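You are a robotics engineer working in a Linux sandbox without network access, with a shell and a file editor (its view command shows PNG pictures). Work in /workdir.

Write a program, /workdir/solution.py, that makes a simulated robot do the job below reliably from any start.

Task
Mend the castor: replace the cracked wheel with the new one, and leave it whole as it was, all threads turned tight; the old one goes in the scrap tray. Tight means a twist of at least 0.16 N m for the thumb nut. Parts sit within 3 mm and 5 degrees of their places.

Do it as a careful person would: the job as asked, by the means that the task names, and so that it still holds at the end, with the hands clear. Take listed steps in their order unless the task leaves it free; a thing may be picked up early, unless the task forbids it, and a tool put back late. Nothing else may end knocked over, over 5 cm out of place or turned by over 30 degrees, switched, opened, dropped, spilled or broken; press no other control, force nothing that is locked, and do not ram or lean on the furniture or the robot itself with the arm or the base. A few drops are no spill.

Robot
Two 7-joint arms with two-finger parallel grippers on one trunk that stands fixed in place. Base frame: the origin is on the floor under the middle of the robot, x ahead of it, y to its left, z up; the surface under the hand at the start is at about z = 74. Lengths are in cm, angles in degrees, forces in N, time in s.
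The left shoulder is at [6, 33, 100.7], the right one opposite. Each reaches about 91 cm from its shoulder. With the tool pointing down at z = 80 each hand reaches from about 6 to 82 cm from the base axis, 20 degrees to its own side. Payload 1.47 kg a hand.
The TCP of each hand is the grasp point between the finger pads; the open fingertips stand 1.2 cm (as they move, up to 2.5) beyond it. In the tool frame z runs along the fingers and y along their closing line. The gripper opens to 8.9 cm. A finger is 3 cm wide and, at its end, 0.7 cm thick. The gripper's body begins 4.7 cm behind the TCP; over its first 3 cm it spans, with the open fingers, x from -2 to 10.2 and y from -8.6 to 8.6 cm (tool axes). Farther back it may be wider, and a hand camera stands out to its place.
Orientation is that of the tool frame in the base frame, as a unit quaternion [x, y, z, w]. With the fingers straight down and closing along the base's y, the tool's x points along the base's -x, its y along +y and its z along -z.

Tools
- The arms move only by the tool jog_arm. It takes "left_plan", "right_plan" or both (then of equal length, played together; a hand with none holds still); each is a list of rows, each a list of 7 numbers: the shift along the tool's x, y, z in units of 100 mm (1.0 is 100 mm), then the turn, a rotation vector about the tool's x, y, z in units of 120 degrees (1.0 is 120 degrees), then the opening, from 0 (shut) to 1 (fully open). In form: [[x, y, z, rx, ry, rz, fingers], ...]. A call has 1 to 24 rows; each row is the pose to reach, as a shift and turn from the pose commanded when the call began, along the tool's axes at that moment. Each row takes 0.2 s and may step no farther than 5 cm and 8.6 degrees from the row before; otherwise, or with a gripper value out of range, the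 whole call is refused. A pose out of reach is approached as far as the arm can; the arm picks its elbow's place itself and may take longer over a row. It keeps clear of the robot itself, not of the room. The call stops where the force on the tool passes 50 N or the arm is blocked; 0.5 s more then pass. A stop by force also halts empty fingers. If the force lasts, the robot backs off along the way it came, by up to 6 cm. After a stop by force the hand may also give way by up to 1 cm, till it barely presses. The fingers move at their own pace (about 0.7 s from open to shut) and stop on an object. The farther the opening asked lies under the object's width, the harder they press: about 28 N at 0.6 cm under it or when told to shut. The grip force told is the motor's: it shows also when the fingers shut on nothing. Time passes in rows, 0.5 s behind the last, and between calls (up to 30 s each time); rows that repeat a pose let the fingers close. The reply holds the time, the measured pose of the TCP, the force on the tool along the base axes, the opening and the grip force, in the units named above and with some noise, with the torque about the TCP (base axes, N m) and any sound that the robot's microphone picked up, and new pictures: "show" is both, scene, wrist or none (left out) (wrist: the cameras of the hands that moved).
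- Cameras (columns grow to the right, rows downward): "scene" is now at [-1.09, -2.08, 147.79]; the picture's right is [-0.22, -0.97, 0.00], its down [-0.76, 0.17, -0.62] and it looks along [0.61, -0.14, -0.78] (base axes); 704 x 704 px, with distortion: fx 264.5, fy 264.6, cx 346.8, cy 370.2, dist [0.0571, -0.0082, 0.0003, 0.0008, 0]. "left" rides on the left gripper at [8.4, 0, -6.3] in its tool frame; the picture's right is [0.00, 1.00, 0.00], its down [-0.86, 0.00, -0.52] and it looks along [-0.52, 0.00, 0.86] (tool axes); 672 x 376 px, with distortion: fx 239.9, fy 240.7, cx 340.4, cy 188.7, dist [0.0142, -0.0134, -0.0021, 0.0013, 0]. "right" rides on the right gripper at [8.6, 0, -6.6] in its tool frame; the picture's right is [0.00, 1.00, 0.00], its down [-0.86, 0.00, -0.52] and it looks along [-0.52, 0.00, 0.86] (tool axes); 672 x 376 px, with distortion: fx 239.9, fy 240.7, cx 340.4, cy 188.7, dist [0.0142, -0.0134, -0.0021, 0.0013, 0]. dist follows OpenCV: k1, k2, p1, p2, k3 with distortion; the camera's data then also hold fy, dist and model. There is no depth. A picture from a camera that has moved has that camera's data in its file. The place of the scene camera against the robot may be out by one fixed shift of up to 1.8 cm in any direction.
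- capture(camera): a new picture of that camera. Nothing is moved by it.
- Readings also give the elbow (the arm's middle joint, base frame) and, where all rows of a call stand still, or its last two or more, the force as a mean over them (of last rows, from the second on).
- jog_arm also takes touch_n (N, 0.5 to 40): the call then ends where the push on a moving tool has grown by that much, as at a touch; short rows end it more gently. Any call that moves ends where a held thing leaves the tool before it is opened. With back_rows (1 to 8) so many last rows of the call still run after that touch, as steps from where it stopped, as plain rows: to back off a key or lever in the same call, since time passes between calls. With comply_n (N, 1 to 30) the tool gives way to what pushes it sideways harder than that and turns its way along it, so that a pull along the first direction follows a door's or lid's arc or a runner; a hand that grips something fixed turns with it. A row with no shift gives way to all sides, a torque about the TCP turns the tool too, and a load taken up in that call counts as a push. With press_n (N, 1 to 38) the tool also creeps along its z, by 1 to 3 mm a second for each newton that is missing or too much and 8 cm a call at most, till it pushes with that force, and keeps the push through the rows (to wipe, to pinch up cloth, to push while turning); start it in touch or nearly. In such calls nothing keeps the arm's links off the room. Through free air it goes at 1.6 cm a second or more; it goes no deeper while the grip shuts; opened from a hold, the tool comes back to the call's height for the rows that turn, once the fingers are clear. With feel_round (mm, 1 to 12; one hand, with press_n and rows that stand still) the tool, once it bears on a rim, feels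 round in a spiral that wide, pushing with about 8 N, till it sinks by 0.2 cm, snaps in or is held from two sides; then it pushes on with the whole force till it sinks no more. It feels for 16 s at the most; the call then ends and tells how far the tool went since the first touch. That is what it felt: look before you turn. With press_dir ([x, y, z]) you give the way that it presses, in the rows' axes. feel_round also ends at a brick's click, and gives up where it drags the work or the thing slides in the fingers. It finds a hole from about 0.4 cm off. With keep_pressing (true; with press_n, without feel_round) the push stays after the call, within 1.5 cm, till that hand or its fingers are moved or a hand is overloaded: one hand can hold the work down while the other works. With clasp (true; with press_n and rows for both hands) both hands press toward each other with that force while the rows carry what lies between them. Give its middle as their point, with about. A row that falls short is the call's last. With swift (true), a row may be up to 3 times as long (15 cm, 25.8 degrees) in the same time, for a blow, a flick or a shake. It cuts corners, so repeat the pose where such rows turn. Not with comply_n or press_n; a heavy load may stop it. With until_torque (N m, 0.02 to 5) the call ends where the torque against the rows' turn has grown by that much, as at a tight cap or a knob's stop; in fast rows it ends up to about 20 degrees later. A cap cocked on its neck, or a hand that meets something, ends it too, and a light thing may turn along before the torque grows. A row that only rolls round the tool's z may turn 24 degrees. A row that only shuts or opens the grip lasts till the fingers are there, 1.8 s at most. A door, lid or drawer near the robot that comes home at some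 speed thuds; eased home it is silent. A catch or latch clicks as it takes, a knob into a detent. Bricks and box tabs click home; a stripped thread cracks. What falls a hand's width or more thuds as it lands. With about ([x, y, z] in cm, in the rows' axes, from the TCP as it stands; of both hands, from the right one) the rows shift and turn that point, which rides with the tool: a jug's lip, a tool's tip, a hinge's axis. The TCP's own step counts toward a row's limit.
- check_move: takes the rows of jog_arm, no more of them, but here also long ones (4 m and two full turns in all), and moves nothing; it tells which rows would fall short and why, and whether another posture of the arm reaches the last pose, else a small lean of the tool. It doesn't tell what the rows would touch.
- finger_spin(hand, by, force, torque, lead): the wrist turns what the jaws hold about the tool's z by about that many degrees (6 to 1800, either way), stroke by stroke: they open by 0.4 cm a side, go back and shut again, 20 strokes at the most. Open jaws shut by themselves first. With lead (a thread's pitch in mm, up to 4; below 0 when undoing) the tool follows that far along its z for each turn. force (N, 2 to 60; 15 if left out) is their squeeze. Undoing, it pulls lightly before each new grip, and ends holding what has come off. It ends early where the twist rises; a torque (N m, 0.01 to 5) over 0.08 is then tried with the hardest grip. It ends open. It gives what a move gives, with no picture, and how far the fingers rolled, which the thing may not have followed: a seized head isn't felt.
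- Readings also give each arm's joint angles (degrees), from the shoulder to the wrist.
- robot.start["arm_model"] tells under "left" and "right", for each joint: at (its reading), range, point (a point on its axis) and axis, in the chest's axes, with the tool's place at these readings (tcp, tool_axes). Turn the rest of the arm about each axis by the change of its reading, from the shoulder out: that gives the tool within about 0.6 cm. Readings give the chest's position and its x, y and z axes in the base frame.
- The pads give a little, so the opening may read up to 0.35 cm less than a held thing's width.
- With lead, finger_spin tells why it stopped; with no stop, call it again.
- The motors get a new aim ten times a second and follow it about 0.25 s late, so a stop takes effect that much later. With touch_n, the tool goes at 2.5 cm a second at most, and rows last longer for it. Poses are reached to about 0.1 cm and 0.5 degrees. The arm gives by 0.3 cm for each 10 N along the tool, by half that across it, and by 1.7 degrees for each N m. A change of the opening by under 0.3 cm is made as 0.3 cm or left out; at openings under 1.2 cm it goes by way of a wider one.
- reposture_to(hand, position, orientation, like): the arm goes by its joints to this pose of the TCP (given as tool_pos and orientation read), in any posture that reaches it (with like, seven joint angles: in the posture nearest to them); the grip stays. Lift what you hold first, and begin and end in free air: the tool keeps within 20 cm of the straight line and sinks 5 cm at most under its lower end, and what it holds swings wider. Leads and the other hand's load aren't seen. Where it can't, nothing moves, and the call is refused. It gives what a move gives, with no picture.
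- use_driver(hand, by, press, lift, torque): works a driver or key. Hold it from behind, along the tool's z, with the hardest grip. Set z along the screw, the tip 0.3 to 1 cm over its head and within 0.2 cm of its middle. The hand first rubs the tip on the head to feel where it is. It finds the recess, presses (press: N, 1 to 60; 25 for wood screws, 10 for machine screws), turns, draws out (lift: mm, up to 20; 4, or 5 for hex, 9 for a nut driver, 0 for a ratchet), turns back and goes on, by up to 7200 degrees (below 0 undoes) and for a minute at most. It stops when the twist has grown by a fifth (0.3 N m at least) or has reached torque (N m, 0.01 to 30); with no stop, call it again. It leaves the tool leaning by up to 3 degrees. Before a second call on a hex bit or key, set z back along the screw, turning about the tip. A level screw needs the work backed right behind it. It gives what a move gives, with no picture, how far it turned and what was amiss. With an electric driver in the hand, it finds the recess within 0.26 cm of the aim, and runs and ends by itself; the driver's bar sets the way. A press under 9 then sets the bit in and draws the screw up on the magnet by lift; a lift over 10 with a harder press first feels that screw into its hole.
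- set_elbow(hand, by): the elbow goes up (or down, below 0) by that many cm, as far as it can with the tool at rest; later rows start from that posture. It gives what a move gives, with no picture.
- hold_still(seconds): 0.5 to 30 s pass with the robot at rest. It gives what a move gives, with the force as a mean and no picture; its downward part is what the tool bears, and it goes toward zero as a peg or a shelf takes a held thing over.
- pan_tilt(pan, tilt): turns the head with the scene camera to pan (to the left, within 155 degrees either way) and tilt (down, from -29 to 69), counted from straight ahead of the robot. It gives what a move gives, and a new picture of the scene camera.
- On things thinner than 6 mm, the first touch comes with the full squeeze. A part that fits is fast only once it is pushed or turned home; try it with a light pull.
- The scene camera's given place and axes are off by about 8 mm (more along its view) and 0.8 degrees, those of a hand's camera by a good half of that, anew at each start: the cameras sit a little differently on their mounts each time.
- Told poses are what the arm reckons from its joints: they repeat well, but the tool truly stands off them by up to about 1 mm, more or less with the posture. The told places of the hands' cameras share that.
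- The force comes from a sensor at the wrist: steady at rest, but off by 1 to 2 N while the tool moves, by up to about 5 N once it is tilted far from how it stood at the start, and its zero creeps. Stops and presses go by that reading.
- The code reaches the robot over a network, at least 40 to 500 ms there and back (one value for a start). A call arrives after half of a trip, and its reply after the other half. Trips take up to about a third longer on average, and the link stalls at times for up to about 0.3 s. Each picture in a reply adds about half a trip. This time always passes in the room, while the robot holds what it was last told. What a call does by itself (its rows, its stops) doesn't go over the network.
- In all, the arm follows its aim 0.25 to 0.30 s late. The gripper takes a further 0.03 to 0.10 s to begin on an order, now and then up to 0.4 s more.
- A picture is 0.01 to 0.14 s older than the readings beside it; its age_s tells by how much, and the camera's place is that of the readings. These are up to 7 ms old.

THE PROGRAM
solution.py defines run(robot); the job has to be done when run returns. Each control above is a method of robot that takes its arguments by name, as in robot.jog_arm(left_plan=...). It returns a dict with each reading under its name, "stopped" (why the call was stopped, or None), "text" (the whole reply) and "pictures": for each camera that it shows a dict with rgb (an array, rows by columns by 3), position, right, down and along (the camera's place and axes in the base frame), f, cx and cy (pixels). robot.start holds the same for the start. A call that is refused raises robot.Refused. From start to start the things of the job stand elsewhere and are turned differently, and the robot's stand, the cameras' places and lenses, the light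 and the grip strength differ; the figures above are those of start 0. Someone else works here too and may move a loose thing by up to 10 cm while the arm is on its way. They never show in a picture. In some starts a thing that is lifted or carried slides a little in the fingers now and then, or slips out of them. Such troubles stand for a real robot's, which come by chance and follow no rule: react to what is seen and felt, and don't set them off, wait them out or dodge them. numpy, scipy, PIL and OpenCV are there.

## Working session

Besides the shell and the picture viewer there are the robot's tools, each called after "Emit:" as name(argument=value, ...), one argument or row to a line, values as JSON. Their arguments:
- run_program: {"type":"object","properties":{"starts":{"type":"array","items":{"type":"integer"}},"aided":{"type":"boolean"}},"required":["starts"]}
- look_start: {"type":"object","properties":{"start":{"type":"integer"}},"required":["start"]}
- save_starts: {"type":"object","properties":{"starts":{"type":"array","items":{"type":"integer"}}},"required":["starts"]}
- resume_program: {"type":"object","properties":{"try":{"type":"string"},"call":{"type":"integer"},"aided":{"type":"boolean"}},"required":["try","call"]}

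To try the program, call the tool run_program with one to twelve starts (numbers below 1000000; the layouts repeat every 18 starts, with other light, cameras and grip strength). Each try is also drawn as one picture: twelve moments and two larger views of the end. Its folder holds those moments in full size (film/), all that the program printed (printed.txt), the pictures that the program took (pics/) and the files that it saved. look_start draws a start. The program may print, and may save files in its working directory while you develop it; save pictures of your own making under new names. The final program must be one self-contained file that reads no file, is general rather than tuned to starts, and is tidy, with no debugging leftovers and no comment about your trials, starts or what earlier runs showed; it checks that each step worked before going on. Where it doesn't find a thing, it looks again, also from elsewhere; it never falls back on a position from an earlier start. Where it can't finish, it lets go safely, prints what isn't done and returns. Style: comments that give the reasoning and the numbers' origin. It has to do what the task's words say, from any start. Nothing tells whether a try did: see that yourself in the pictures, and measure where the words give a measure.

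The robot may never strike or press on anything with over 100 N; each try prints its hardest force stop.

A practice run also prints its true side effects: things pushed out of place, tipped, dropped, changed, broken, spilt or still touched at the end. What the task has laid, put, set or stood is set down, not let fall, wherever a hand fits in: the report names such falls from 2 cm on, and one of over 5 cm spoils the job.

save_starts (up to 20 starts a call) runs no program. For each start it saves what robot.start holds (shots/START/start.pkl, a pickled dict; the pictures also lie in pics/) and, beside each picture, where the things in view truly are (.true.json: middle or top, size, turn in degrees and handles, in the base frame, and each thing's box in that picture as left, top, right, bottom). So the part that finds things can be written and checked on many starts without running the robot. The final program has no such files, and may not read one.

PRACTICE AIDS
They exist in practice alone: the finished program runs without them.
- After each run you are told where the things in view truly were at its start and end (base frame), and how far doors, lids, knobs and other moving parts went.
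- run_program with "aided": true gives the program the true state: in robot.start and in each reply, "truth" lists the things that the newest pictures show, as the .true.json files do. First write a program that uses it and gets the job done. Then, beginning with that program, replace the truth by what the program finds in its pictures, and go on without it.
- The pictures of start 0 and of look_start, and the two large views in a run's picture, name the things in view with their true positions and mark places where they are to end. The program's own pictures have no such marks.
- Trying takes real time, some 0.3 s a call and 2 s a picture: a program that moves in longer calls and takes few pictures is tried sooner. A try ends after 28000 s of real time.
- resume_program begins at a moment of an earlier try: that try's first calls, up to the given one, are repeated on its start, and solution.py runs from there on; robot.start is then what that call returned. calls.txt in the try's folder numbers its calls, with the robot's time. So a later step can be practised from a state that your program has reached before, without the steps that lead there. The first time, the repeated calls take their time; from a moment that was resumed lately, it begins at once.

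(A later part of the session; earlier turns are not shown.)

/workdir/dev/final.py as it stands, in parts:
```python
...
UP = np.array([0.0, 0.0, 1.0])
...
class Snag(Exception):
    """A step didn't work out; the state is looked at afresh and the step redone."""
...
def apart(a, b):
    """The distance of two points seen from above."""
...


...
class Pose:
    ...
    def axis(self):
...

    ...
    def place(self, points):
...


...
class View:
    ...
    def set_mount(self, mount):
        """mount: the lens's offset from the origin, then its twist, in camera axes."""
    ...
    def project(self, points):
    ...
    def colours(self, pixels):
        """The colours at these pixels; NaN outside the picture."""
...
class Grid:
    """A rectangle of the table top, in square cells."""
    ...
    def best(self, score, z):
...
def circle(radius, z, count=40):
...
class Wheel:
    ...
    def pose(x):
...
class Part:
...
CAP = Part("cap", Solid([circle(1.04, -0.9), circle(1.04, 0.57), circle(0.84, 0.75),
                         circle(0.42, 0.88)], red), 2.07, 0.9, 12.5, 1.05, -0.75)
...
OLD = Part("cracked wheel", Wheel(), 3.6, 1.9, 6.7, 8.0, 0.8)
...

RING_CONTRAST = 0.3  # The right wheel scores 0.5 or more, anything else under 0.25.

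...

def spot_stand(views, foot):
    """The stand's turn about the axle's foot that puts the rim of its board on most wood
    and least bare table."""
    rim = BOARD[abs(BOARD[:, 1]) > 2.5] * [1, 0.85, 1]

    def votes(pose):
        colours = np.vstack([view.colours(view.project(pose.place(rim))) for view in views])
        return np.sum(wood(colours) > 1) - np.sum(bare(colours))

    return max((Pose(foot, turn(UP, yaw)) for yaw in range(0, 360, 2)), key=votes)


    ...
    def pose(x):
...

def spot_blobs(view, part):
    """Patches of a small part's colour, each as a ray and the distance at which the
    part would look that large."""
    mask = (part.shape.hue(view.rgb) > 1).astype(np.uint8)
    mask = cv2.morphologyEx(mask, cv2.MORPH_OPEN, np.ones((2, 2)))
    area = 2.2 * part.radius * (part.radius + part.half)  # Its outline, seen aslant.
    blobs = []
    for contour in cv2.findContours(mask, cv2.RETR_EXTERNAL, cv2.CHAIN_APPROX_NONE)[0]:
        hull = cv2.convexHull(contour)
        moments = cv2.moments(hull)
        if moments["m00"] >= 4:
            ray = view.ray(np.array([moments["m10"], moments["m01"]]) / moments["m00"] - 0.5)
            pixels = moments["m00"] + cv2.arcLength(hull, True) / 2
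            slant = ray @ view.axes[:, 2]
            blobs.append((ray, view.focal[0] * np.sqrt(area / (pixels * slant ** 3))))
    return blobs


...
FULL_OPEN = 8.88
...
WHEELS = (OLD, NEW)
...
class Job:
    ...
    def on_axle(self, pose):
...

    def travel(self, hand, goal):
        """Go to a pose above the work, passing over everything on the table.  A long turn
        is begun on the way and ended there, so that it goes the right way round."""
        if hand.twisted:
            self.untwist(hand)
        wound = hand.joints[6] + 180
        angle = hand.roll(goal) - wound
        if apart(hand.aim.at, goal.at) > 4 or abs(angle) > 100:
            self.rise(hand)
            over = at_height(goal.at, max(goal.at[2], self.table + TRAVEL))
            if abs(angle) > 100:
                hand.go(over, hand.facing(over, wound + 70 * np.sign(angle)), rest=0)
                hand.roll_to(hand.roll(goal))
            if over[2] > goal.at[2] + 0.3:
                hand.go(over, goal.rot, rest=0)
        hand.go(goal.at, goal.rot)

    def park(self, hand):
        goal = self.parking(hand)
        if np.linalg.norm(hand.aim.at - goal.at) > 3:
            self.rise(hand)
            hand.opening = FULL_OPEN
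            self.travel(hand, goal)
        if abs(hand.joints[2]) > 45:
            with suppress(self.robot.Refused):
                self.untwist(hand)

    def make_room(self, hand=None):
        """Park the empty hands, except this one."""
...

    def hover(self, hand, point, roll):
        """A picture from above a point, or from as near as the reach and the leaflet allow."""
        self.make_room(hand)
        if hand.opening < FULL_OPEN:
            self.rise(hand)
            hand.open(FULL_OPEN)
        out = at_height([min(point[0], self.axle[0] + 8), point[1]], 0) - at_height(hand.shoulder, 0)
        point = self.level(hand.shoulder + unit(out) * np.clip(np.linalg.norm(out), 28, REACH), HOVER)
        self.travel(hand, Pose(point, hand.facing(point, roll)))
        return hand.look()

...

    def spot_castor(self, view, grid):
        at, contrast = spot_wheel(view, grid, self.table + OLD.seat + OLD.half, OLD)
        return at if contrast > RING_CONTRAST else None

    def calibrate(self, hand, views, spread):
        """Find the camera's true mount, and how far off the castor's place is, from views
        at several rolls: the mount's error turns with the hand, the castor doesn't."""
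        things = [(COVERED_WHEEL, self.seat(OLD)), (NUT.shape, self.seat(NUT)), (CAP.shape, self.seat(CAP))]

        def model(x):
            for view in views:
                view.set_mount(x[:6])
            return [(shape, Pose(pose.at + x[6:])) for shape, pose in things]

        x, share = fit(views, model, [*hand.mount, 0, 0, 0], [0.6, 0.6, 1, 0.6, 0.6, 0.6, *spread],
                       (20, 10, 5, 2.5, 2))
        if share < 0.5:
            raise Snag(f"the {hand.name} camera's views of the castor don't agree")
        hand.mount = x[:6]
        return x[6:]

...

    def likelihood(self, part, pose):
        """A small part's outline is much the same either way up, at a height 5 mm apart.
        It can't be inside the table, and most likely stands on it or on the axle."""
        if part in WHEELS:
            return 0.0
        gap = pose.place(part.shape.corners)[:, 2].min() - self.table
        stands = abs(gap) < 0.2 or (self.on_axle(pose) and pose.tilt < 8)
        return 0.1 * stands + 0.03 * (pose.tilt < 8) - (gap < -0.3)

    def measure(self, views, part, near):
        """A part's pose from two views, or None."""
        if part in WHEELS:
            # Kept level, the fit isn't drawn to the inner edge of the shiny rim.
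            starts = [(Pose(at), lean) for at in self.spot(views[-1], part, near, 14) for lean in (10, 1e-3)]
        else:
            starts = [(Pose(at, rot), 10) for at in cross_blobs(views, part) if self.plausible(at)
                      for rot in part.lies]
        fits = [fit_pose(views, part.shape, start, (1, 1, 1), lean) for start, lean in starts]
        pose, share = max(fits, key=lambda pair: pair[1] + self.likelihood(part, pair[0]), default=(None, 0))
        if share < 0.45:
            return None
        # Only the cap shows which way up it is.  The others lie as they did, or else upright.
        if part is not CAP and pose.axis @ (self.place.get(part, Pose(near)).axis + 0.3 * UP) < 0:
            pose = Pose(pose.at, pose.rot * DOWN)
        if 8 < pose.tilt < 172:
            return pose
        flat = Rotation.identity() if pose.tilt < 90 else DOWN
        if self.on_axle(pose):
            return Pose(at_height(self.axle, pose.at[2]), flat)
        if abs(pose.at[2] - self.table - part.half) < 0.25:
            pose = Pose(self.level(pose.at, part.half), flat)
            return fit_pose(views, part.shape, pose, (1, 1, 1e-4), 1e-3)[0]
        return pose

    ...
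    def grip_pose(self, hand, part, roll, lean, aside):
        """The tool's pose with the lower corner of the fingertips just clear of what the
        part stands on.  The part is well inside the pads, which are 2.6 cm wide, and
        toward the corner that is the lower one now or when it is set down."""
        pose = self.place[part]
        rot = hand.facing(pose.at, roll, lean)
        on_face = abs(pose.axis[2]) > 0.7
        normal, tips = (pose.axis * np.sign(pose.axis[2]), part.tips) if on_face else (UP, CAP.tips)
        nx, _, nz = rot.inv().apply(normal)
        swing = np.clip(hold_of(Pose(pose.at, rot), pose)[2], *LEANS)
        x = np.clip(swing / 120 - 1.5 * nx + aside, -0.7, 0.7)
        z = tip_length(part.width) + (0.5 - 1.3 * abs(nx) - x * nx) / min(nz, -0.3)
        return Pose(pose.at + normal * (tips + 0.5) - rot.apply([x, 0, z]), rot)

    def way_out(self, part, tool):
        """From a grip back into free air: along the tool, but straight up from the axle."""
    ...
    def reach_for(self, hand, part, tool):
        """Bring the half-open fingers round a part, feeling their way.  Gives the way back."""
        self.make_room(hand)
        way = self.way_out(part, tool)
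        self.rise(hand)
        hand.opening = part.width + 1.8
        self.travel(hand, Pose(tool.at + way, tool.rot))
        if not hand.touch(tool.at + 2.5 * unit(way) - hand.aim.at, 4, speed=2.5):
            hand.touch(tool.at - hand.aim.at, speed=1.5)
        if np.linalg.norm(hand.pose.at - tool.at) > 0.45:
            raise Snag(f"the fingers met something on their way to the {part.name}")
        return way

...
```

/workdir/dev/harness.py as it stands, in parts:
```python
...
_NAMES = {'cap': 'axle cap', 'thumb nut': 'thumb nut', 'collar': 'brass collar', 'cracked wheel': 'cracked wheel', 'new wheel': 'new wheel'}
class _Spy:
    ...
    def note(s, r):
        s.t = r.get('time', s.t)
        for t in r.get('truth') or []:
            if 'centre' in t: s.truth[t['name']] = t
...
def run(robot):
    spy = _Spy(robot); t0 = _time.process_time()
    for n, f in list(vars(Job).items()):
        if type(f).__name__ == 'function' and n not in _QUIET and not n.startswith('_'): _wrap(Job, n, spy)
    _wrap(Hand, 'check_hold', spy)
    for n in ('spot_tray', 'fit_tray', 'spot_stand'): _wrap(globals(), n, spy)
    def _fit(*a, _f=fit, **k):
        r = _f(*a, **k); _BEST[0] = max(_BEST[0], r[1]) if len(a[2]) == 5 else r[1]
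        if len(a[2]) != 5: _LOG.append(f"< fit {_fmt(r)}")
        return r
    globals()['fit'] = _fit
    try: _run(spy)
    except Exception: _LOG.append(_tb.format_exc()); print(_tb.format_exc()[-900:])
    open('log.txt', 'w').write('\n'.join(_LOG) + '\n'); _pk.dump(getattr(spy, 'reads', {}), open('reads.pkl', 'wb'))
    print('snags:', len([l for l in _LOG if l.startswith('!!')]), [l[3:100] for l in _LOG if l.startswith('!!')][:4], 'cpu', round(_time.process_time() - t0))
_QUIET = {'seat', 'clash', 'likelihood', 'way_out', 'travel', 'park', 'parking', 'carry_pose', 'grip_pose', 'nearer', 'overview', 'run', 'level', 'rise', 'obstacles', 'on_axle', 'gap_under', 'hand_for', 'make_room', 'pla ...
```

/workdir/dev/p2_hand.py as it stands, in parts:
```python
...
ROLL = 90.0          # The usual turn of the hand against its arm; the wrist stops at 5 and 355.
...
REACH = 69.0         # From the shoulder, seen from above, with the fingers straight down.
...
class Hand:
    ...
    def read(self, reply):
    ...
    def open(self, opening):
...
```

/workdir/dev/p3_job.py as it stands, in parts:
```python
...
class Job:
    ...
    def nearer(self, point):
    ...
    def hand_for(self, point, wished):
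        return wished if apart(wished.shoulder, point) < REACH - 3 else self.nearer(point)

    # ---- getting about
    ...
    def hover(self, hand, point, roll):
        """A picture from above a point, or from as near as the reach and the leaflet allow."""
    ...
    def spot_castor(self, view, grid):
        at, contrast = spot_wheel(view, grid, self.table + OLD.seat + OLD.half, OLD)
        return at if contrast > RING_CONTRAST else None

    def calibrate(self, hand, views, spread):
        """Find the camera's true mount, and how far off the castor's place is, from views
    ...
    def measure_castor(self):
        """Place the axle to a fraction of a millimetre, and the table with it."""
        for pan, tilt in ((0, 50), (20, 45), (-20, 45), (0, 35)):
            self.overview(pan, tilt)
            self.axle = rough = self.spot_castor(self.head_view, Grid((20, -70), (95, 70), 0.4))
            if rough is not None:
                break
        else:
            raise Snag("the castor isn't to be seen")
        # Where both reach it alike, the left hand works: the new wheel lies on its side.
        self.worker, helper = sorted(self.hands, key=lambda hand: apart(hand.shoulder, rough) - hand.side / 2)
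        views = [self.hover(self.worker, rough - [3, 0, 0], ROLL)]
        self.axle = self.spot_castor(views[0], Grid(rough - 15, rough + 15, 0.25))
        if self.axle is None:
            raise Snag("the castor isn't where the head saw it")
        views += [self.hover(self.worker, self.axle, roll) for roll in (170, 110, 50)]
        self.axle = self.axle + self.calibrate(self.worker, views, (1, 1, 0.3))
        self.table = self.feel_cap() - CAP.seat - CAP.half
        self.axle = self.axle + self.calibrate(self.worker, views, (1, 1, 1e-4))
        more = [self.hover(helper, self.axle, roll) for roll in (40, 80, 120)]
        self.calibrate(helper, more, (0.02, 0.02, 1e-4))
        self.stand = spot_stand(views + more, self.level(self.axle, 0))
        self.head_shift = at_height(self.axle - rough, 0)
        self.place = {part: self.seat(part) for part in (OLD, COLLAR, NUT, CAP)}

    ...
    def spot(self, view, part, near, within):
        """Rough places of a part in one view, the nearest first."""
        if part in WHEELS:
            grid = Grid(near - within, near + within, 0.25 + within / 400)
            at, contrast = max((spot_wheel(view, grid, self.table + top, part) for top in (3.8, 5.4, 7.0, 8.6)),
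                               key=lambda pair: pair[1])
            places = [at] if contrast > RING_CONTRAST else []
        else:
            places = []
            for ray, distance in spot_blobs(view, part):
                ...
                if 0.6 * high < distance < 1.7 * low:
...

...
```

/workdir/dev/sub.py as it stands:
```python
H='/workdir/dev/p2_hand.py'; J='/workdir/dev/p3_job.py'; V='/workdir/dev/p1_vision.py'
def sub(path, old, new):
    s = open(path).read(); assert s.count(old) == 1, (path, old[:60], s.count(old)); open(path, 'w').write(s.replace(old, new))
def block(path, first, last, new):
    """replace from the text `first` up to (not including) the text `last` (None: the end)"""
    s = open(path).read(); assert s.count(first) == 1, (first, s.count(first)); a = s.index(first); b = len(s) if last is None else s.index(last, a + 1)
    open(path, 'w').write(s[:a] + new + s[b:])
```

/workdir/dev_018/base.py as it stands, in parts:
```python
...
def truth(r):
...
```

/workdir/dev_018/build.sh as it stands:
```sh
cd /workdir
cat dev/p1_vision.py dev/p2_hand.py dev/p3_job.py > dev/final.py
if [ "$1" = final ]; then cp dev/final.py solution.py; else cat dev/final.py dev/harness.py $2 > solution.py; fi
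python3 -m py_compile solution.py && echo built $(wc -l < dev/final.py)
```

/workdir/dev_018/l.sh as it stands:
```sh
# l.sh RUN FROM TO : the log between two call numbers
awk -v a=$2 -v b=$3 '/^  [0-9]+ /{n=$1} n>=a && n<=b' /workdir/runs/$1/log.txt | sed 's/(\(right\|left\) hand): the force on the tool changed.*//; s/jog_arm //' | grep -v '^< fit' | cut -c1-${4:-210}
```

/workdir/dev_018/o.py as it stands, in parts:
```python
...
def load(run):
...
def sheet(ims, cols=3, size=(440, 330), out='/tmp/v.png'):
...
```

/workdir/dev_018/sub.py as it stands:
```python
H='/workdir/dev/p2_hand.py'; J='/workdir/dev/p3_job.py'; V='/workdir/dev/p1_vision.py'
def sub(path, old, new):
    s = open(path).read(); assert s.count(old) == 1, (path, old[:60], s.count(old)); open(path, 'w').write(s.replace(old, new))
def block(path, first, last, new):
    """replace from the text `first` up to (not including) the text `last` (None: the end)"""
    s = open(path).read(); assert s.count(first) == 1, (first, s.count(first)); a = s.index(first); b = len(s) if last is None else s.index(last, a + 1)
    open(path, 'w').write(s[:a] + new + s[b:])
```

View /tmp/v.png

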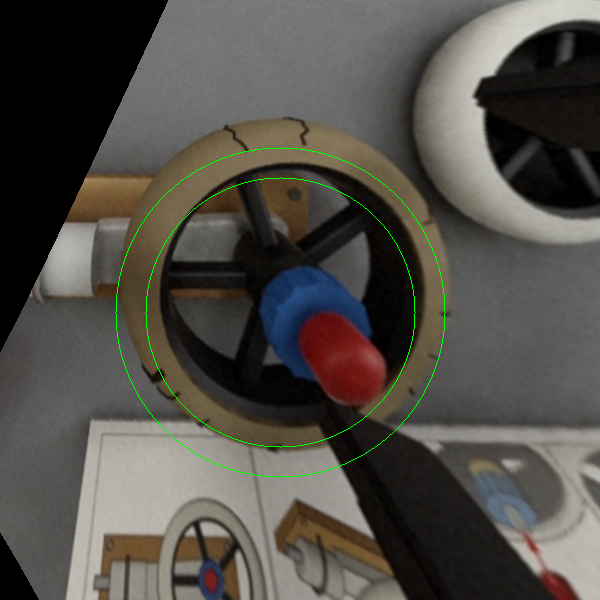

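```bash
cd /workdir; cat > dev/t9.py <<'E'
"""basin of the calibration"""
__name__='x'
exec(open('/workdir/dev/o.py').read()); exec(open('/workdir/dev/p2_hand.py').read()); exec(open('/workdir/dev/p3_job.py').read())
rng=np.random.default_rng(1)
class Hd: name='h'
for run in sys.argv[1:]:
    V=load(run); ks=[k for k in sorted(V) if V[k].hand in('left','right')][:7]
    cal=[l for l in open(run+'/log.txt') if l.startswith('CAL')]
    ms=[np.array(eval(re.search(r'\[.*?\]',l)[0])) for l in cal]; axle=np.array(eval(cal[1].split('axle')[1]))
    out=[]
    for trial in range(6):
        job=Job.__new__(Job); job.table=74; h=Hd()
        err=np.array([*rng.normal(0,.6,2),[-2.2,2.2][trial%2],*rng.normal(0,.6,3)])
        helper=trial>=4
        h.mount=ms[2 if helper else 1]+err; vs=[V[k] for k in (ks[4:] if helper else ks[:4])]
        for v in vs: v.set_mount(h.mount)
        c=np.array([*axle[:2],80.7])
        job.axle=axle if helper else job.spot_castor(vs[0],Grid(c-15,c+15,.25))
        if job.axle is None: out.append('nospot'); continue
        try:
            d=job.calibrate(h,vs,(0.02,0.02,1e-4) if helper else (1,1,.3)); out.append(f"{np.abs(h.mount-ms[2 if helper else 1])[:3].max():.2f}/{apart(job.axle+d,axle):.2f}")
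        except Snag: out.append('FAIL')
    print(run[5:],out)
E
cat > /tmp/e.py <<'E'
exec(open('/workdir/dev/sub.py').read())
sub(J, """        at, contrast = spot_wheel(view, grid, self.table + OLD.seat + OLD.half, OLD)
        return at if contrast > RING_CONTRAST else None
""", """        \"\"\"An uncalibrated camera may be 2 cm nearer or farther than it is told to be.\"\"\"
        return spot_wheel(view, grid, self.table + OLD.seat + OLD.half + np.arange(-2, 2.1), OLD)
""")
sub(J, """            at, contrast = max((spot_wheel(view, grid, self.table + top, part) for top in (3.8, 5.4, 7.0, 8.6)),
                               key=lambda pair: pair[1])
            places = [at] if contrast > RING_CONTRAST else []
""", """            at = spot_wheel(view, grid, self.table + np.array([3.8, 5.4, 7.0, 8.6]), part)
            places = [] if at is None else [at]
""")
block(V, "RING_CONTRAST = 0.3", "def spot_stand(", '''def ring_score(view, grid, z, part):
    """How well a ring of this wheel's tyre round a dark rim, topped at z, fits each cell."""
    plan = np.nan_to_num(view.plan(grid, z)).astype(np.float32)
    light = np.log(plan[..., 0] + 20)
    warmth = (plan[..., 0] - plan[..., 2]) / (plan[..., 0] + 20)

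    def round_about(layer, radius):
        return np.array([cv2.warpAffine(layer, np.array([[1, 0, -y], [0, 1, -x]]), layer.shape[::-1],
                                        borderMode=cv2.BORDER_REPLICATE)
                         for x, y, _ in circle(radius / grid.cell, 0, 16)])

    # The lower quartile round the ring forgives a finger in the way, but not a mere arc.
    contrast = np.quantile(round_about(light, 6.6) - round_about(light, 5.4), 0.25, axis=0)
    tan = np.median(round_about(warmth, 6.7), axis=0) > 0.15
    return np.where(tan == (part is OLD), contrast, 0)


def spot_wheel(view, grid, tops, part):
    """The middle of a wheel whose top is at about one of these heights, or None."""
    at, score = max((grid.best(ring_score(view, grid, top, part), top - part.half) for top in tops),
                    key=lambda pair: pair[1])
    return at if score > 0.3 else None  # The right wheel scores about 0.6, anything else under 0.25.


''')
sub(J, """        views = [self.hover(self.worker, rough - [3, 0, 0], ROLL)]
        self.axle = self.spot_castor(views[0], Grid(rough - 15, rough + 15, 0.25))
        if self.axle is None:
            raise Snag("the castor isn't where the head saw it")
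        views += [""", """        for roll in (ROLL, ROLL - 50, ROLL + 50):
            views = [self.hover(self.worker, rough - [3, 0, 0], roll)]
            closer = self.spot_castor(views[0], Grid(rough - 15, rough + 15, 0.25))
            if closer is not None:
                break
        else:
            raise Snag("the castor isn't where the head saw it")
        self.axle = closer
        views += [""")
sub(J, """        return wished if apart(wished.shoulder, point) < REACH - 3 else self.nearer(point)
""", """        \"\"\"The wished hand, unless that is nearly stretched there and the other is nearer.\"\"\"
        return min(self.hands, key=lambda hand: max(apart(hand.shoulder, point), REACH - 3) - 2 * (hand is wished))
""")
E
python3 /tmp/e.py; sh dev/build.sh; (python3 dev/t9.py runs/017_start{10,11,12,15,17,2,4,5} > /tmp/o1 2>&1 &  python3 dev/t9.py runs/018_start{20,21,22,25} runs/019_start3{0,1,2,3} > /tmp/o2 2>&1; wait); cat /tmp/o1 /tmp/o2
```

```text
built 1362
017_start10 ['0.23/0.00', '0.11/0.00', '0.20/0.01', '0.08/0.00', '0.22/0.12', '0.05/0.12']
017_start11 ['0.05/0.01', '0.16/0.01', '0.08/0.01', '0.12/0.01', '0.03/0.09', '0.03/0.09']
017_start12 ['0.21/0.00', '0.05/0.00', '0.18/0.00', '0.08/0.00', '0.10/0.03', '0.10/0.02']
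017_start15 ['0.21/0.01', '0.07/0.00', '0.24/0.01', '0.11/0.00', '0.07/0.02', '0.07/0.03']
017_start17 ['0.07/0.01', '0.18/0.00', '0.18/0.00', '0.13/0.01', '0.03/0.04', '0.09/0.04']
017_start2 ['0.13/0.01', '0.16/0.00', '0.15/0.00', '0.03/0.00', '0.12/0.04', '0.08/0.04']
017_start4 ['0.17/0.00', '0.12/0.00', '0.25/0.00', '0.03/0.00', '0.08/0.17', '0.05/0.17']
017_start5 ['0.15/0.00', '0.09/0.00', '0.24/0.00', '0.14/0.00', '0.05/0.02', '0.05/0.01']
018_start20 ['0.31/0.01', '0.02/0.00', '0.30/0.00', '0.02/0.00', '0.25/0.10', '0.15/0.10']
018_start21 ['0.11/0.00', '0.11/0.00', '0.14/0.00', '0.07/0.00', '0.09/0.02', '0.07/0.02']
018_start22 ['0.21/0.01', '0.05/0.01', '0.17/0.00', '0.08/0.00', '0.16/0.10', '0.05/0.10']
018_start25 ['0.12/0.01', '0.16/0.01', '0.16/0.01', '0.20/0.01', '0.01/0.04', '0.03/0.04']
019_start30 ['0.05/0.00', '0.19/0.00', '0.16/0.00', '0.14/0.00', '0.06/0.02', '0.05/0.03']
019_start31 ['0.10/0.00', '0.19/0.00', '0.12/0.00', '0.01/0.00', '0.07/0.10', '0.10/0.09']
019_start32 ['0.14/0.00', '0.16/0.00', '0.21/0.01', '0.06/0.00', '0.04/0.08', '0.04/0.08']
019_start33 ['0.23/0.01', '0.02/0.01', '0.31/0.01', '0.07/0.01', '0.15/0.05', '0.15/0.04']
```

```bash
cd /workdir; cat > /tmp/a.py <<'E'
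exec(open('/workdir/dev/o.py').read())
ims={0:[],1:[],2:[]}
for run in ('019_start30','019_start31','019_start32','019_start33','019_start35','018_start26'):
    V=load('runs/'+run); cnt={0:0,1:0,2:0}
    for n,v in V.items():
        t=v.truth.get('axle cap')
        if not t or v.hand not in('left','right') or t['centre'][2]>75.2 or apart(v.tool.at,t['centre'])>3 or v.tool.at[2]<85: continue
        k=0 if t['tilt']<20 else 2 if t['tilt']>160 else 1
        cnt[k]+=1
        if cnt[k]>(1 if k==0 else 4): continue
        p=v.project(np.array(t['centre'],float)).astype(int); s=1
        im=np.clip(v.rgb*1.1,0,255).astype(np.uint8)[max(0,p[1]-18*s):p[1]+18*s,max(0,p[0]-24*s):p[0]+24*s,::-1]
        ims[k].append((cv2.resize(im[::-1,::-1],None,fx=8,fy=8,interpolation=cv2.INTER_CUBIC),f"{run[4:]} {n} tilt {t['tilt']}"))
print([len(i) for i in ims.values()])
sheet(ims[0][:6]+ims[1][:12]+ims[2][:12],cols=6,size=(240,180))
E
python3 /tmp/a.py; grep -h -E "SEEN.* (cap|thumb nut|collar)" runs/019_start3[0-3]/log.txt | grep -v "tilt 0$" | cut -c1-150
```

```text
[6, 20, 12]
SEEN 58 cap Pose([53.01, 21.94, 74.86],tilt 85.9 yaw -84) share 0.96 err [0.01, -0.06, -0.14] true [53.0, 22.0, 75.0] tilt 85
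SEEN 112 collar Pose([56.01, 4.69, 75.18],tilt 90.1 yaw -114) share 0.96 err [0.01, -0.11, -0.12] true [56.0, 4.8, 75.3] tilt 90
SEEN 135 collar Pose([56.0, 4.69, 75.23],tilt 90.1 yaw -137) share 0.94 err [-0.0, -0.11, -0.07] true [56.0, 4.8, 75.3] tilt 90
SEEN 332 cap Pose([53.02, 21.93, 74.9],tilt 87.5 yaw -84) share 0.95 err [0.02, -0.07, -0.1] true [53.0, 22.0, 75.0] tilt 85
SEEN 87 thumb nut Pose([36.99, 3.53, 74.66],tilt 0.0 yaw 0) share 0.95 err [-0.01, 0.03, -0.04] true [37.0, 3.5, 74.7] tilt 180
SEEN 113 collar Pose([49.29, 10.66, 74.51],tilt 0.0 yaw 0) share 0.88 err [-0.01, -0.04, 0.01] true [49.3, 10.7, 74.5] tilt 180
SEEN 209 collar Pose([49.27, 10.65, 74.51],tilt 0.0 yaw 0) share 0.89 err [-0.03, -0.05, 0.01] true [49.3, 10.7, 74.5] tilt 180
SEEN 237 collar Pose([61.01, 9.95, 83.08],tilt 0.0 yaw 0) share 0.65 err [0.01, -0.05, -0.02] true [61.0, 10.0, 83.1] tilt 180
SEEN 245 thumb nut Pose([36.99, 3.52, 74.66],tilt 0.0 yaw 0) share 0.94 err [-0.01, 0.02, -0.04] true [37.0, 3.5, 74.7] tilt 180
SEEN 273 thumb nut Pose([61.01, 9.95, 84.33],tilt 0.0 yaw 0) share 0.82 err [0.01, 0.05, -0.07] true [61.0, 9.9, 84.4] tilt 180
SEEN 288 thumb nut Pose([61.01, 9.95, 84.33],tilt 180.0 yaw 180) share 0.79 err [0.01, 0.05, -0.07] true [61.0, 9.9, 84.4] tilt 180
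SEEN 317 thumb nut Pose([45.06, 21.9, 74.66],tilt 180.0 yaw -180) share 0.90 err [-0.04, 0.0, -0.04] true [45.1, 21.9, 74.7] tilt 180
SEEN 321 thumb nut Pose([45.06, 21.92, 74.66],tilt 180.0 yaw 180) share 0.88 err [-0.04, 0.02, -0.04] true [45.1, 21.9, 74.7] tilt 180
SEEN 348 thumb nut Pose([39.61, 28.52, 75.74],tilt 89.2 yaw 86) share 0.95 err [0.01, 0.02, -0.06] true [39.6, 28.5, 75.8] tilt 90
SEEN 352 thumb nut Pose([39.61, 28.5, 75.76],tilt 89.1 yaw 86) share 0.95 err [0.01, -0.0, -0.04] true [39.6, 28.5, 75.8] tilt 90
SEEN 55 cap Pose([48.67, 8.15, 74.94],tilt 89.6 yaw 4) share 0.97 err [-0.03, 0.05, -0.06] true [48.7, 8.1, 75.0] tilt 90
SEEN 297 cap Pose([48.65, 8.16, 74.97],tilt 88.6 yaw 4) share 0.96 err [-0.05, 0.06, -0.03] true [48.7, 8.1, 75.0] tilt 90
SEEN 323 cap Pose([44.18, 17.47, 74.87],tilt 90.8 yaw -97) share 0.96 err [-0.02, 0.07, -0.13] true [44.2, 17.4, 75.0] tilt 90
SEEN 327 cap Pose([44.19, 17.46, 74.92],tilt 90.4 yaw -97) share 0.94 err [-0.01, 0.06, -0.08] true [44.2, 17.4, 75.0] tilt 90
SEEN 58 cap Pose([52.77, 13.57, 74.72],tilt 180.0 yaw 180) share 0.93 err [-0.03, -0.03, -0.18] true [52.8, 13.6, 74.9] tilt 180
SEEN 92 thumb nut Pose([38.36, 0.74, 74.52],tilt 0.0 yaw 0) share 0.94 err [-0.04, -0.06, -0.18] true [38.4, 0.8, 74.7] tilt 180
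SEEN 126 collar Pose([29.85, 39.13, 75.19],tilt 90.1 yaw -173) share 0.78 err [-0.05, -0.07, -0.11] true [29.9, 39.2, 75.3] tilt 90
SEEN 227 collar Pose([29.86, 39.12, 75.22],tilt 90.3 yaw -173) share 0.75 err [-0.04, -0.08, -0.08] true [29.9, 39.2, 75.3] tilt 90
SEEN 320 thumb nut Pose([38.35, 0.72, 74.52],tilt 0.0 yaw -0) share 0.92 err [-0.05, -0.08, -0.18] true [38.4, 0.8, 74.7] tilt 180
SEEN 348 thumb nut Pose([70.96, 9.94, 84.26],tilt 0.0 yaw 0) share 0.77 err [-0.04, -0.06, -0.14] true [71.0, 10.0, 84.4] tilt 180
SEEN 363 thumb nut Pose([70.96, 9.94, 84.25],tilt 180.0 yaw 180) share 0.77 err [-0.04, 0.04, -0.15] true [71.0, 9.9, 84.4] tilt 180
SEEN 387 thumb nut Pose([49.24, 25.71, 74.52],tilt 180.0 yaw -180) share 0.95 err [-0.06, 0.01, -0.18] true [49.3, 25.7, 74.7] tilt 180
SEEN 391 thumb nut Pose([49.23, 25.69, 74.52],tilt 180.0 yaw -180) share 0.91 err [-0.07, -0.01, -0.18] true [49.3, 25.7, 74.7] tilt 180
SEEN 418 thumb nut Pose([59.15, 25.51, 75.75],tilt 89.8 yaw 63) share 0.95 err [-0.05, -0.09, -0.05] true [59.2, 25.6, 75.8] tilt 90
SEEN 422 thumb nut Pose([59.16, 25.52, 75.68],tilt 89.4 yaw 63) share 0.96 err [-0.04, -0.08, -0.12] true [59.2, 25.6, 75.8] tilt 90
SEEN 504 cap Pose([52.76, 13.53, 74.72],tilt 180.0 yaw 180) share 0.95 err [-0.04, -0.07, -0.18] true [52.8, 13.6, 74.9] tilt 180
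SEEN 531 cap Pose([54.03, 22.06, 74.8],tilt 91.7 yaw 84) share 0.94 err [-0.07, -0.04, -0.2] true [54.1, 22.1, 75.0] tilt 90
SEEN 535 cap Pose([54.04, 22.07, 74.76],tilt 91.4 yaw 84) share 0.95 err [-0.06, -0.03, -0.24] true [54.1, 22.1, 75.0] tilt 90
```

View /tmp/v.png

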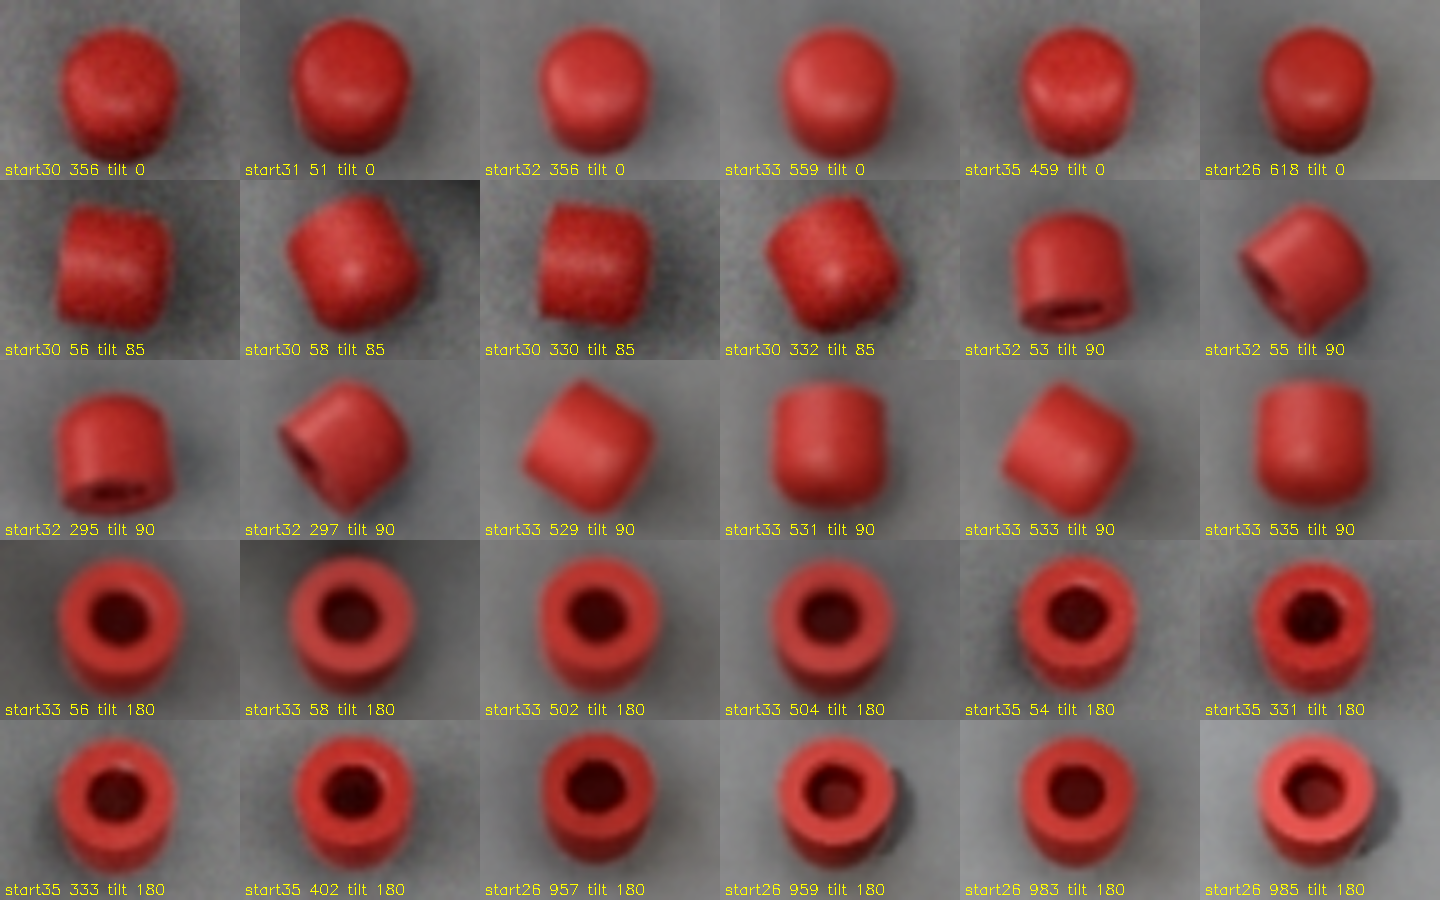

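```bash
cd /workdir; cat > /tmp/e.py <<'E'
exec(open('/workdir/dev/sub.py').read())
sub(V, "def spot_blobs(view, part):", '''def shows_bore(view, at):
    """Whether the cap that stands there is upside down: its bore is under half as bright."""
    points = at + CAP.half * UP + np.vstack([np.zeros(3), circle(0.75, 0, 8)])
    light = view.colours(view.project(points))[:, 0]
    return light[0] < 0.7 * np.median(light[1:])


def spot_blobs(view, part):''')
block(J, "    def likelihood(", "    def measure(self, views", '''    def likelihood(self, view, part, pose):
        """A small part's outline is much the same in several poses.  It can't be inside
        the table, and most likely stands on it or on the axle."""
        if part in WHEELS:
            return 0.0
        gap = pose.place(part.shape.corners)[:, 2].min() - self.table
        stands = abs(gap) < 0.2 or (self.on_axle(pose) and pose.tilt < 8)
        upended = part is CAP and abs(pose.axis[2]) > 0.9 and shows_bore(view, pose.at) != (pose.tilt > 90)
        return 0.1 * stands + 0.03 * (pose.tilt < 8) - (gap < -0.3) - upended

''')
sub(J, """        pose, share = max(fits, key=lambda pair: pair[1] + self.likelihood(part, pair[0]), default=(None, 0))
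""", """        pose, share = max(fits, key=lambda pair: pair[1] + self.likelihood(views[-1], part, pair[0]),
                          default=(None, 0))
""")
block(J, "    def spot_castor(", "    def calibrate(", '''    def spot_castor(self, view, grid, doubt=0):
        """doubt: how much nearer or farther the camera may be than it is told to be."""
        return spot_wheel(view, grid, self.table + OLD.seat + OLD.half + np.arange(-doubt, doubt + 1), OLD)

''')
sub(J, "Grid(rough - 15, rough + 15, 0.25))", "Grid(rough - 15, rough + 15, 0.25), doubt=2)")
sub(J, "    def travel(self, hand, goal):", "    def fly(self, hand, goal):")
sub(J, """            hand.opening = FULL_OPEN
            self.travel(hand, goal)""", """            hand.opening = FULL_OPEN
            self.fly(hand, goal)""")
sub(J, """    def hover(self, hand, point, roll):
        \"\"\"A picture from above a point, or from as near as the reach and the leaflet allow.\"\"\"
        self.make_room(hand)
""", """    def travel(self, hand, goal):
        \"\"\"Only one hand is ever over the work.\"\"\"
        self.make_room(hand)
        self.fly(hand, goal)

    def hover(self, hand, point, roll):
        \"\"\"A picture from above a point, or from as near as the reach and the leaflet allow.\"\"\"
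""")
sub(J, """        self.make_room(hand)
        way = self.way_out(part, tool)""", """        way = self.way_out(part, tool)""")
E
python3 /tmp/e.py; sed -i "s/'travel', 'park',/'travel', 'fly', 'park',/" dev/harness.py; sed -i 's/job.spot_castor(vs\[0\],Grid(c-15,c+15,.25))/job.spot_castor(vs[0],Grid(c-15,c+15,.25),2)/' dev/t9.py; sh dev/build.sh dev dev/x_tumble.py; (python3 dev/t5.py runs/019_start3{0,1,2} > /tmp/o1 2>&1 &  python3 dev/t5.py runs/019_start3{3,5}  > /tmp/o2 2>&1; wait); cat /tmp/o1 /tmp/o2 | cut -c1-170; sh dev/l.sh 019_start31 288 380 200 | grep -v -E '^      T|parking|spot|locate|find' | cut -c1-170 | grep -E "^>|^<|HOLD|SEEN|SNAG|stopped|spin|repost"
```

```text
built 1374
   ('axle cap', False) 12 share [0.94 0.95 0.96] mean [-0.02 -0.02 -0.07] sd [0.02 0.07 0.04]
   ('axle cap', True) 3 share [0.86 0.86 0.87] mean [ 0.02  0.02 -0.02] sd [0.04 0.05 0.  ]
   ('brass collar', False) 8 share [0.89 0.89 0.9 ] mean [-0.   -0.05 -0.02] sd [0.04 0.04 0.05]
   ('brass collar', True) 3 share [0.67 0.67 0.71] mean [0.02 0.02 0.  ] sd [0.04 0.05 0.01]
   ('cracked wheel', False) 6 share [0.83 0.86 0.95] mean [-0.    0.01 -0.08] sd [0.06 0.04 0.04]
   ('new wheel', False) 3 share [0.88 0.89 0.92] mean [-0.03 -0.04 -0.05] sd [0.01 0.02 0.01]
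   ('new wheel', True) 3 share [0.8  0.8  0.81] mean [-0.01  0.06 -0.1 ] sd [0.02 0.03 0.05]
   ('thumb nut', False) 12 share [0.88 0.89 0.91] mean [ 0.   -0.   -0.04] sd [0.02 0.04 0.01]
   ('thumb nut', True) 8 share [0.76 0.76 0.78] mean [ 0.03  0.05 -0.01] sd [0.04 0.06 0.03]
runs/019_start33 183 cracked wheel (array([ 69.48, -23.42,  76.06]), 0.3) [ 69.5 -23.4  76.3] 0 0.81
runs/019_start33 219 new wheel (array([71.  ,  9.96, 80.35]), 0.0) [71.  10.  80.7] 0 0.8
runs/019_start33 535 axle cap (array([54.04, 22.07, 74.77]), 91.4) [54.1 22.1 75. ] 90 0.95
   ('axle cap', False) 13 share [0.93 0.94 0.96] mean [-0.05 -0.01 -0.14] sd [0.03 0.04 0.06]
   ('axle cap', True) 9 share [0.82 0.83 0.84] mean [-0.05  0.01 -0.04] sd [0.02 0.02 0.05]
   ('brass collar', False) 10 share [0.75 0.77 0.89] mean [-0.04 -0.04 -0.11] sd [0.03 0.03 0.06]
   ('brass collar', True) 2 share [0.71 0.71 0.72] mean [-0.03 -0.01 -0.08] sd [0.03 0.03 0.08]
   ('cracked wheel', False) 4 share [0.81 0.82 0.84] mean [-0.01 -0.05 -0.18] sd [0.02 0.05 0.04]
   ('new wheel', False) 3 share [0.89 0.9  0.92] mean [-0.02 -0.01 -0.11] sd [0.03 0.05 0.05]
   ('new wheel', True) 2 share [0.8 0.8 0.8] mean [-0.03 -0.01 -0.29] sd [0.03 0.03 0.07]
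   ('thumb nut', False) 10 share [0.9  0.9  0.93] mean [-0.06 -0.02 -0.14] sd [0.01 0.06 0.05]
   ('thumb nut', True) 6 share [0.76 0.76 0.78] mean [-0.02 -0.   -0.08] sd [0.03 0.04 0.07]
SEEN 288 thumb nut Pose([61.01, 9.95, 84.33],tilt 180.0 yaw 180) share 0.79 err [0.01, 0.05, -0.07] true [61.0, 9.9, 84.4] tilt 180
> set_aside(thumb nut)
> pick(left, thumb nut)
> plan_grip(left, thumb nut, None)
< plan_grip = Pose([60.81, 9.49, 86.23],tilt 180.0 yaw -113)
> reach_for(left, thumb nut, Pose([60.81, 9.49, 86.23],tilt 180.0 yaw -113))
< reach_for = [0.0, 0.0, 4.73]
> unscrew(left)
  293 790.3 finger_spin l {'by': -900, 'force': 20, 'lead': -1.5} p[60.59, 10.08, 86.84] F[0.1, 0.4, -0.4] w3.6 g28.2 J[47, 32, -30, 94, 18, 59, 168] ['fingers rolled: -2
< unscrew = Pose([61.03, 9.89, 84.92],tilt 179.9 yaw 157)
> draw_off(left)
> put_away(left)
> put_down(left, [45.01, 23.45, 73.96])
HOLD 301 thumb nut ok=True  hold [-0.36, 1.84, -179.56] est Pose([45.01, 23.4, 91.55],tilt 119.6 yaw -104) err [0.01, -0.0, 0.15] true tilt 120
  305 818.4 l {'touch_n': 3.0} p[45.38, 24.76, 77.22] F[1.1, 0.6, 0.3] w3.6 g28.4 J[103, -65, -116, 126, -6, 52, -114] ["stopped in row 12 
> let_go(left)
< step = False
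> step()
> untwist(left)
  311 829.4 reposture_to l  p[54.03, 50.04, 106.02] F[0.1, 0.0, -0.1] w8.87 g0.0 J[-18, 6, -1, 95, 0, 79, -90] 
SEEN 317 thumb nut Pose([45.06, 21.9, 74.66],tilt 180.0 yaw -180) share 0.90 err [-0.04, 0.0, -0.04] true [45.1, 21.9, 74.7] tilt 180
> fasten()
> put_on(thumb nut)
> fetch(thumb nut, left, [61.01, 9.95, 80.73])
SEEN 321 thumb nut Pose([45.06, 21.92, 74.66],tilt 180.0 yaw 180) share 0.88 err [-0.04, 0.02, -0.04] true [45.1, 21.9, 74.7] tilt 180
> pick(left, thumb nut, [61.01, 9.95, 80.73])
> plan_grip(left, thumb nut, [61.01, 9.95, 80.73])
< plan_grip = Pose([44.78, 20.94, 76.88],tilt 150.0 yaw -106)
> reach_for(left, thumb nut, Pose([44.78, 20.94, 76.88],tilt 150.0 yaw -106))
< reach_for = [-1.91, -6.74, 12.12]
HOLD 329 thumb nut ok=True fresh hold [0.17, 2.46, -150.76] est Pose([45.05, 21.99, 74.67],tilt 179.2 yaw -106) err [-0.05, 0.09, -0.03] true tilt 180
> put_away(left)
> put_down(left, [40.01, 28.45, 73.96])
HOLD 334 thumb nut ok=True  hold [0.18, 2.45, -150.6] est Pose([40.1, 28.44, 91.69],tilt 90.6 yaw -119) err [-0.0, -0.06, -0.01] true tilt 90
  338 885.1 l {'touch_n': 3.0} p[40.28, 30.66, 76.78] F[1.3, 1.0, 0.5] w3.48 g27.6 J[-11, 28, -14, 131, 54, 77, -164] ["stopped in row 13 
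> let_go(left)
< fetch = False
> fasten()
< step = False
> step()
SEEN 348 thumb nut Pose([39.61, 28.52, 75.74],tilt 89.2 yaw 86) share 0.95 err [0.01, 0.02, -0.06] true [39.6, 28.5, 75.8] tilt 90
> fasten()
> put_on(thumb nut)
> fetch(thumb nut, left, [61.01, 9.95, 80.73])
SEEN 352 thumb nut Pose([39.61, 28.5, 75.76],tilt 89.1 yaw 86) share 0.95 err [0.01, -0.0, -0.04] true [39.6, 28.5, 75.8] tilt 90
> pick(left, thumb nut, [61.01, 9.95, 80.73])
> plan_grip(left, thumb nut, [61.01, 9.95, 80.73])
< plan_grip = Pose([39.54, 28.0, 77.46],tilt 180.0 yaw -99)
> reach_for(left, thumb nut, Pose([39.54, 28.0, 77.46],tilt 180.0 yaw -99))
< reach_for = [-0.0, -0.0, 13.5]
HOLD 359 thumb nut ok=True fresh hold [-0.5, 1.76, -89.39] est Pose([39.63, 28.51, 75.76],tilt 89.4 yaw 81) err [0.03, 0.01, -0.04] true tilt 90
> put_away(left)
> put_down(left, [46.01, 22.45, 73.96])
HOLD 364 thumb nut ok=True  hold [-0.53, 1.78, -89.47] est Pose([46.03, 22.47, 91.48],tilt 29.6 yaw 76) err [0.03, -0.03, -0.02] true tilt 30
  368 943.2 l {'touch_n': 3.0} p[46.38, 23.7, 76.8] F[1.4, 0.9, 0.4] w3.6 g27.5 J[-2, 34, -11, 119, 58, 78, -158] ["stopped in row 12 
> let_go(left)
< fetch = False
> fasten()
< step = False
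> step()
SEEN 378 thumb nut Pose([46.01, 23.09, 74.66],tilt 0.0 yaw -0) share 0.91 err [0.01, -0.01, -0.04] true [46.0, 23.1, 74.7] tilt 0
> fasten()
> put_on(thumb nut)
> fetch(thumb nut, left, [61.01, 9.95, 80.73])
```

```bash
cd /workdir; cat > /tmp/e.py <<'E'
exec(open('/workdir/dev/sub.py').read())
sub(J, "x = np.clip(swing / 120 - 1.5 * nx + aside, -0.7, 0.7)", "x = 0 if part in self.stack else np.clip(swing / 120 - 1.5 * nx + aside, -0.7, 0.7)")
P='/workdir/dev/harness.py'
sub(P, "        s.t = r.get('time', s.t)\n", "        s.t = r.get('time', s.t); s.low = min([getattr(s, '__dict__').get('low', (999, 0))] + [(r[h + '_elbow'][2], s.n) for h in ('left', 'right') if h + '_elbow' in r])\n")
sub(P, "'cpu', round(_time.process_time() - t0))", "'cpu', round(_time.process_time() - t0), 'elbow', spy.low, 'tilts', [t['tilt'] for t in spy.truth.values() if t['name'] in _NAMES.values()])")
E
python3 /tmp/e.py; sh dev/build.sh dev dev/x_tumble.py
```

```text
built 1374
```

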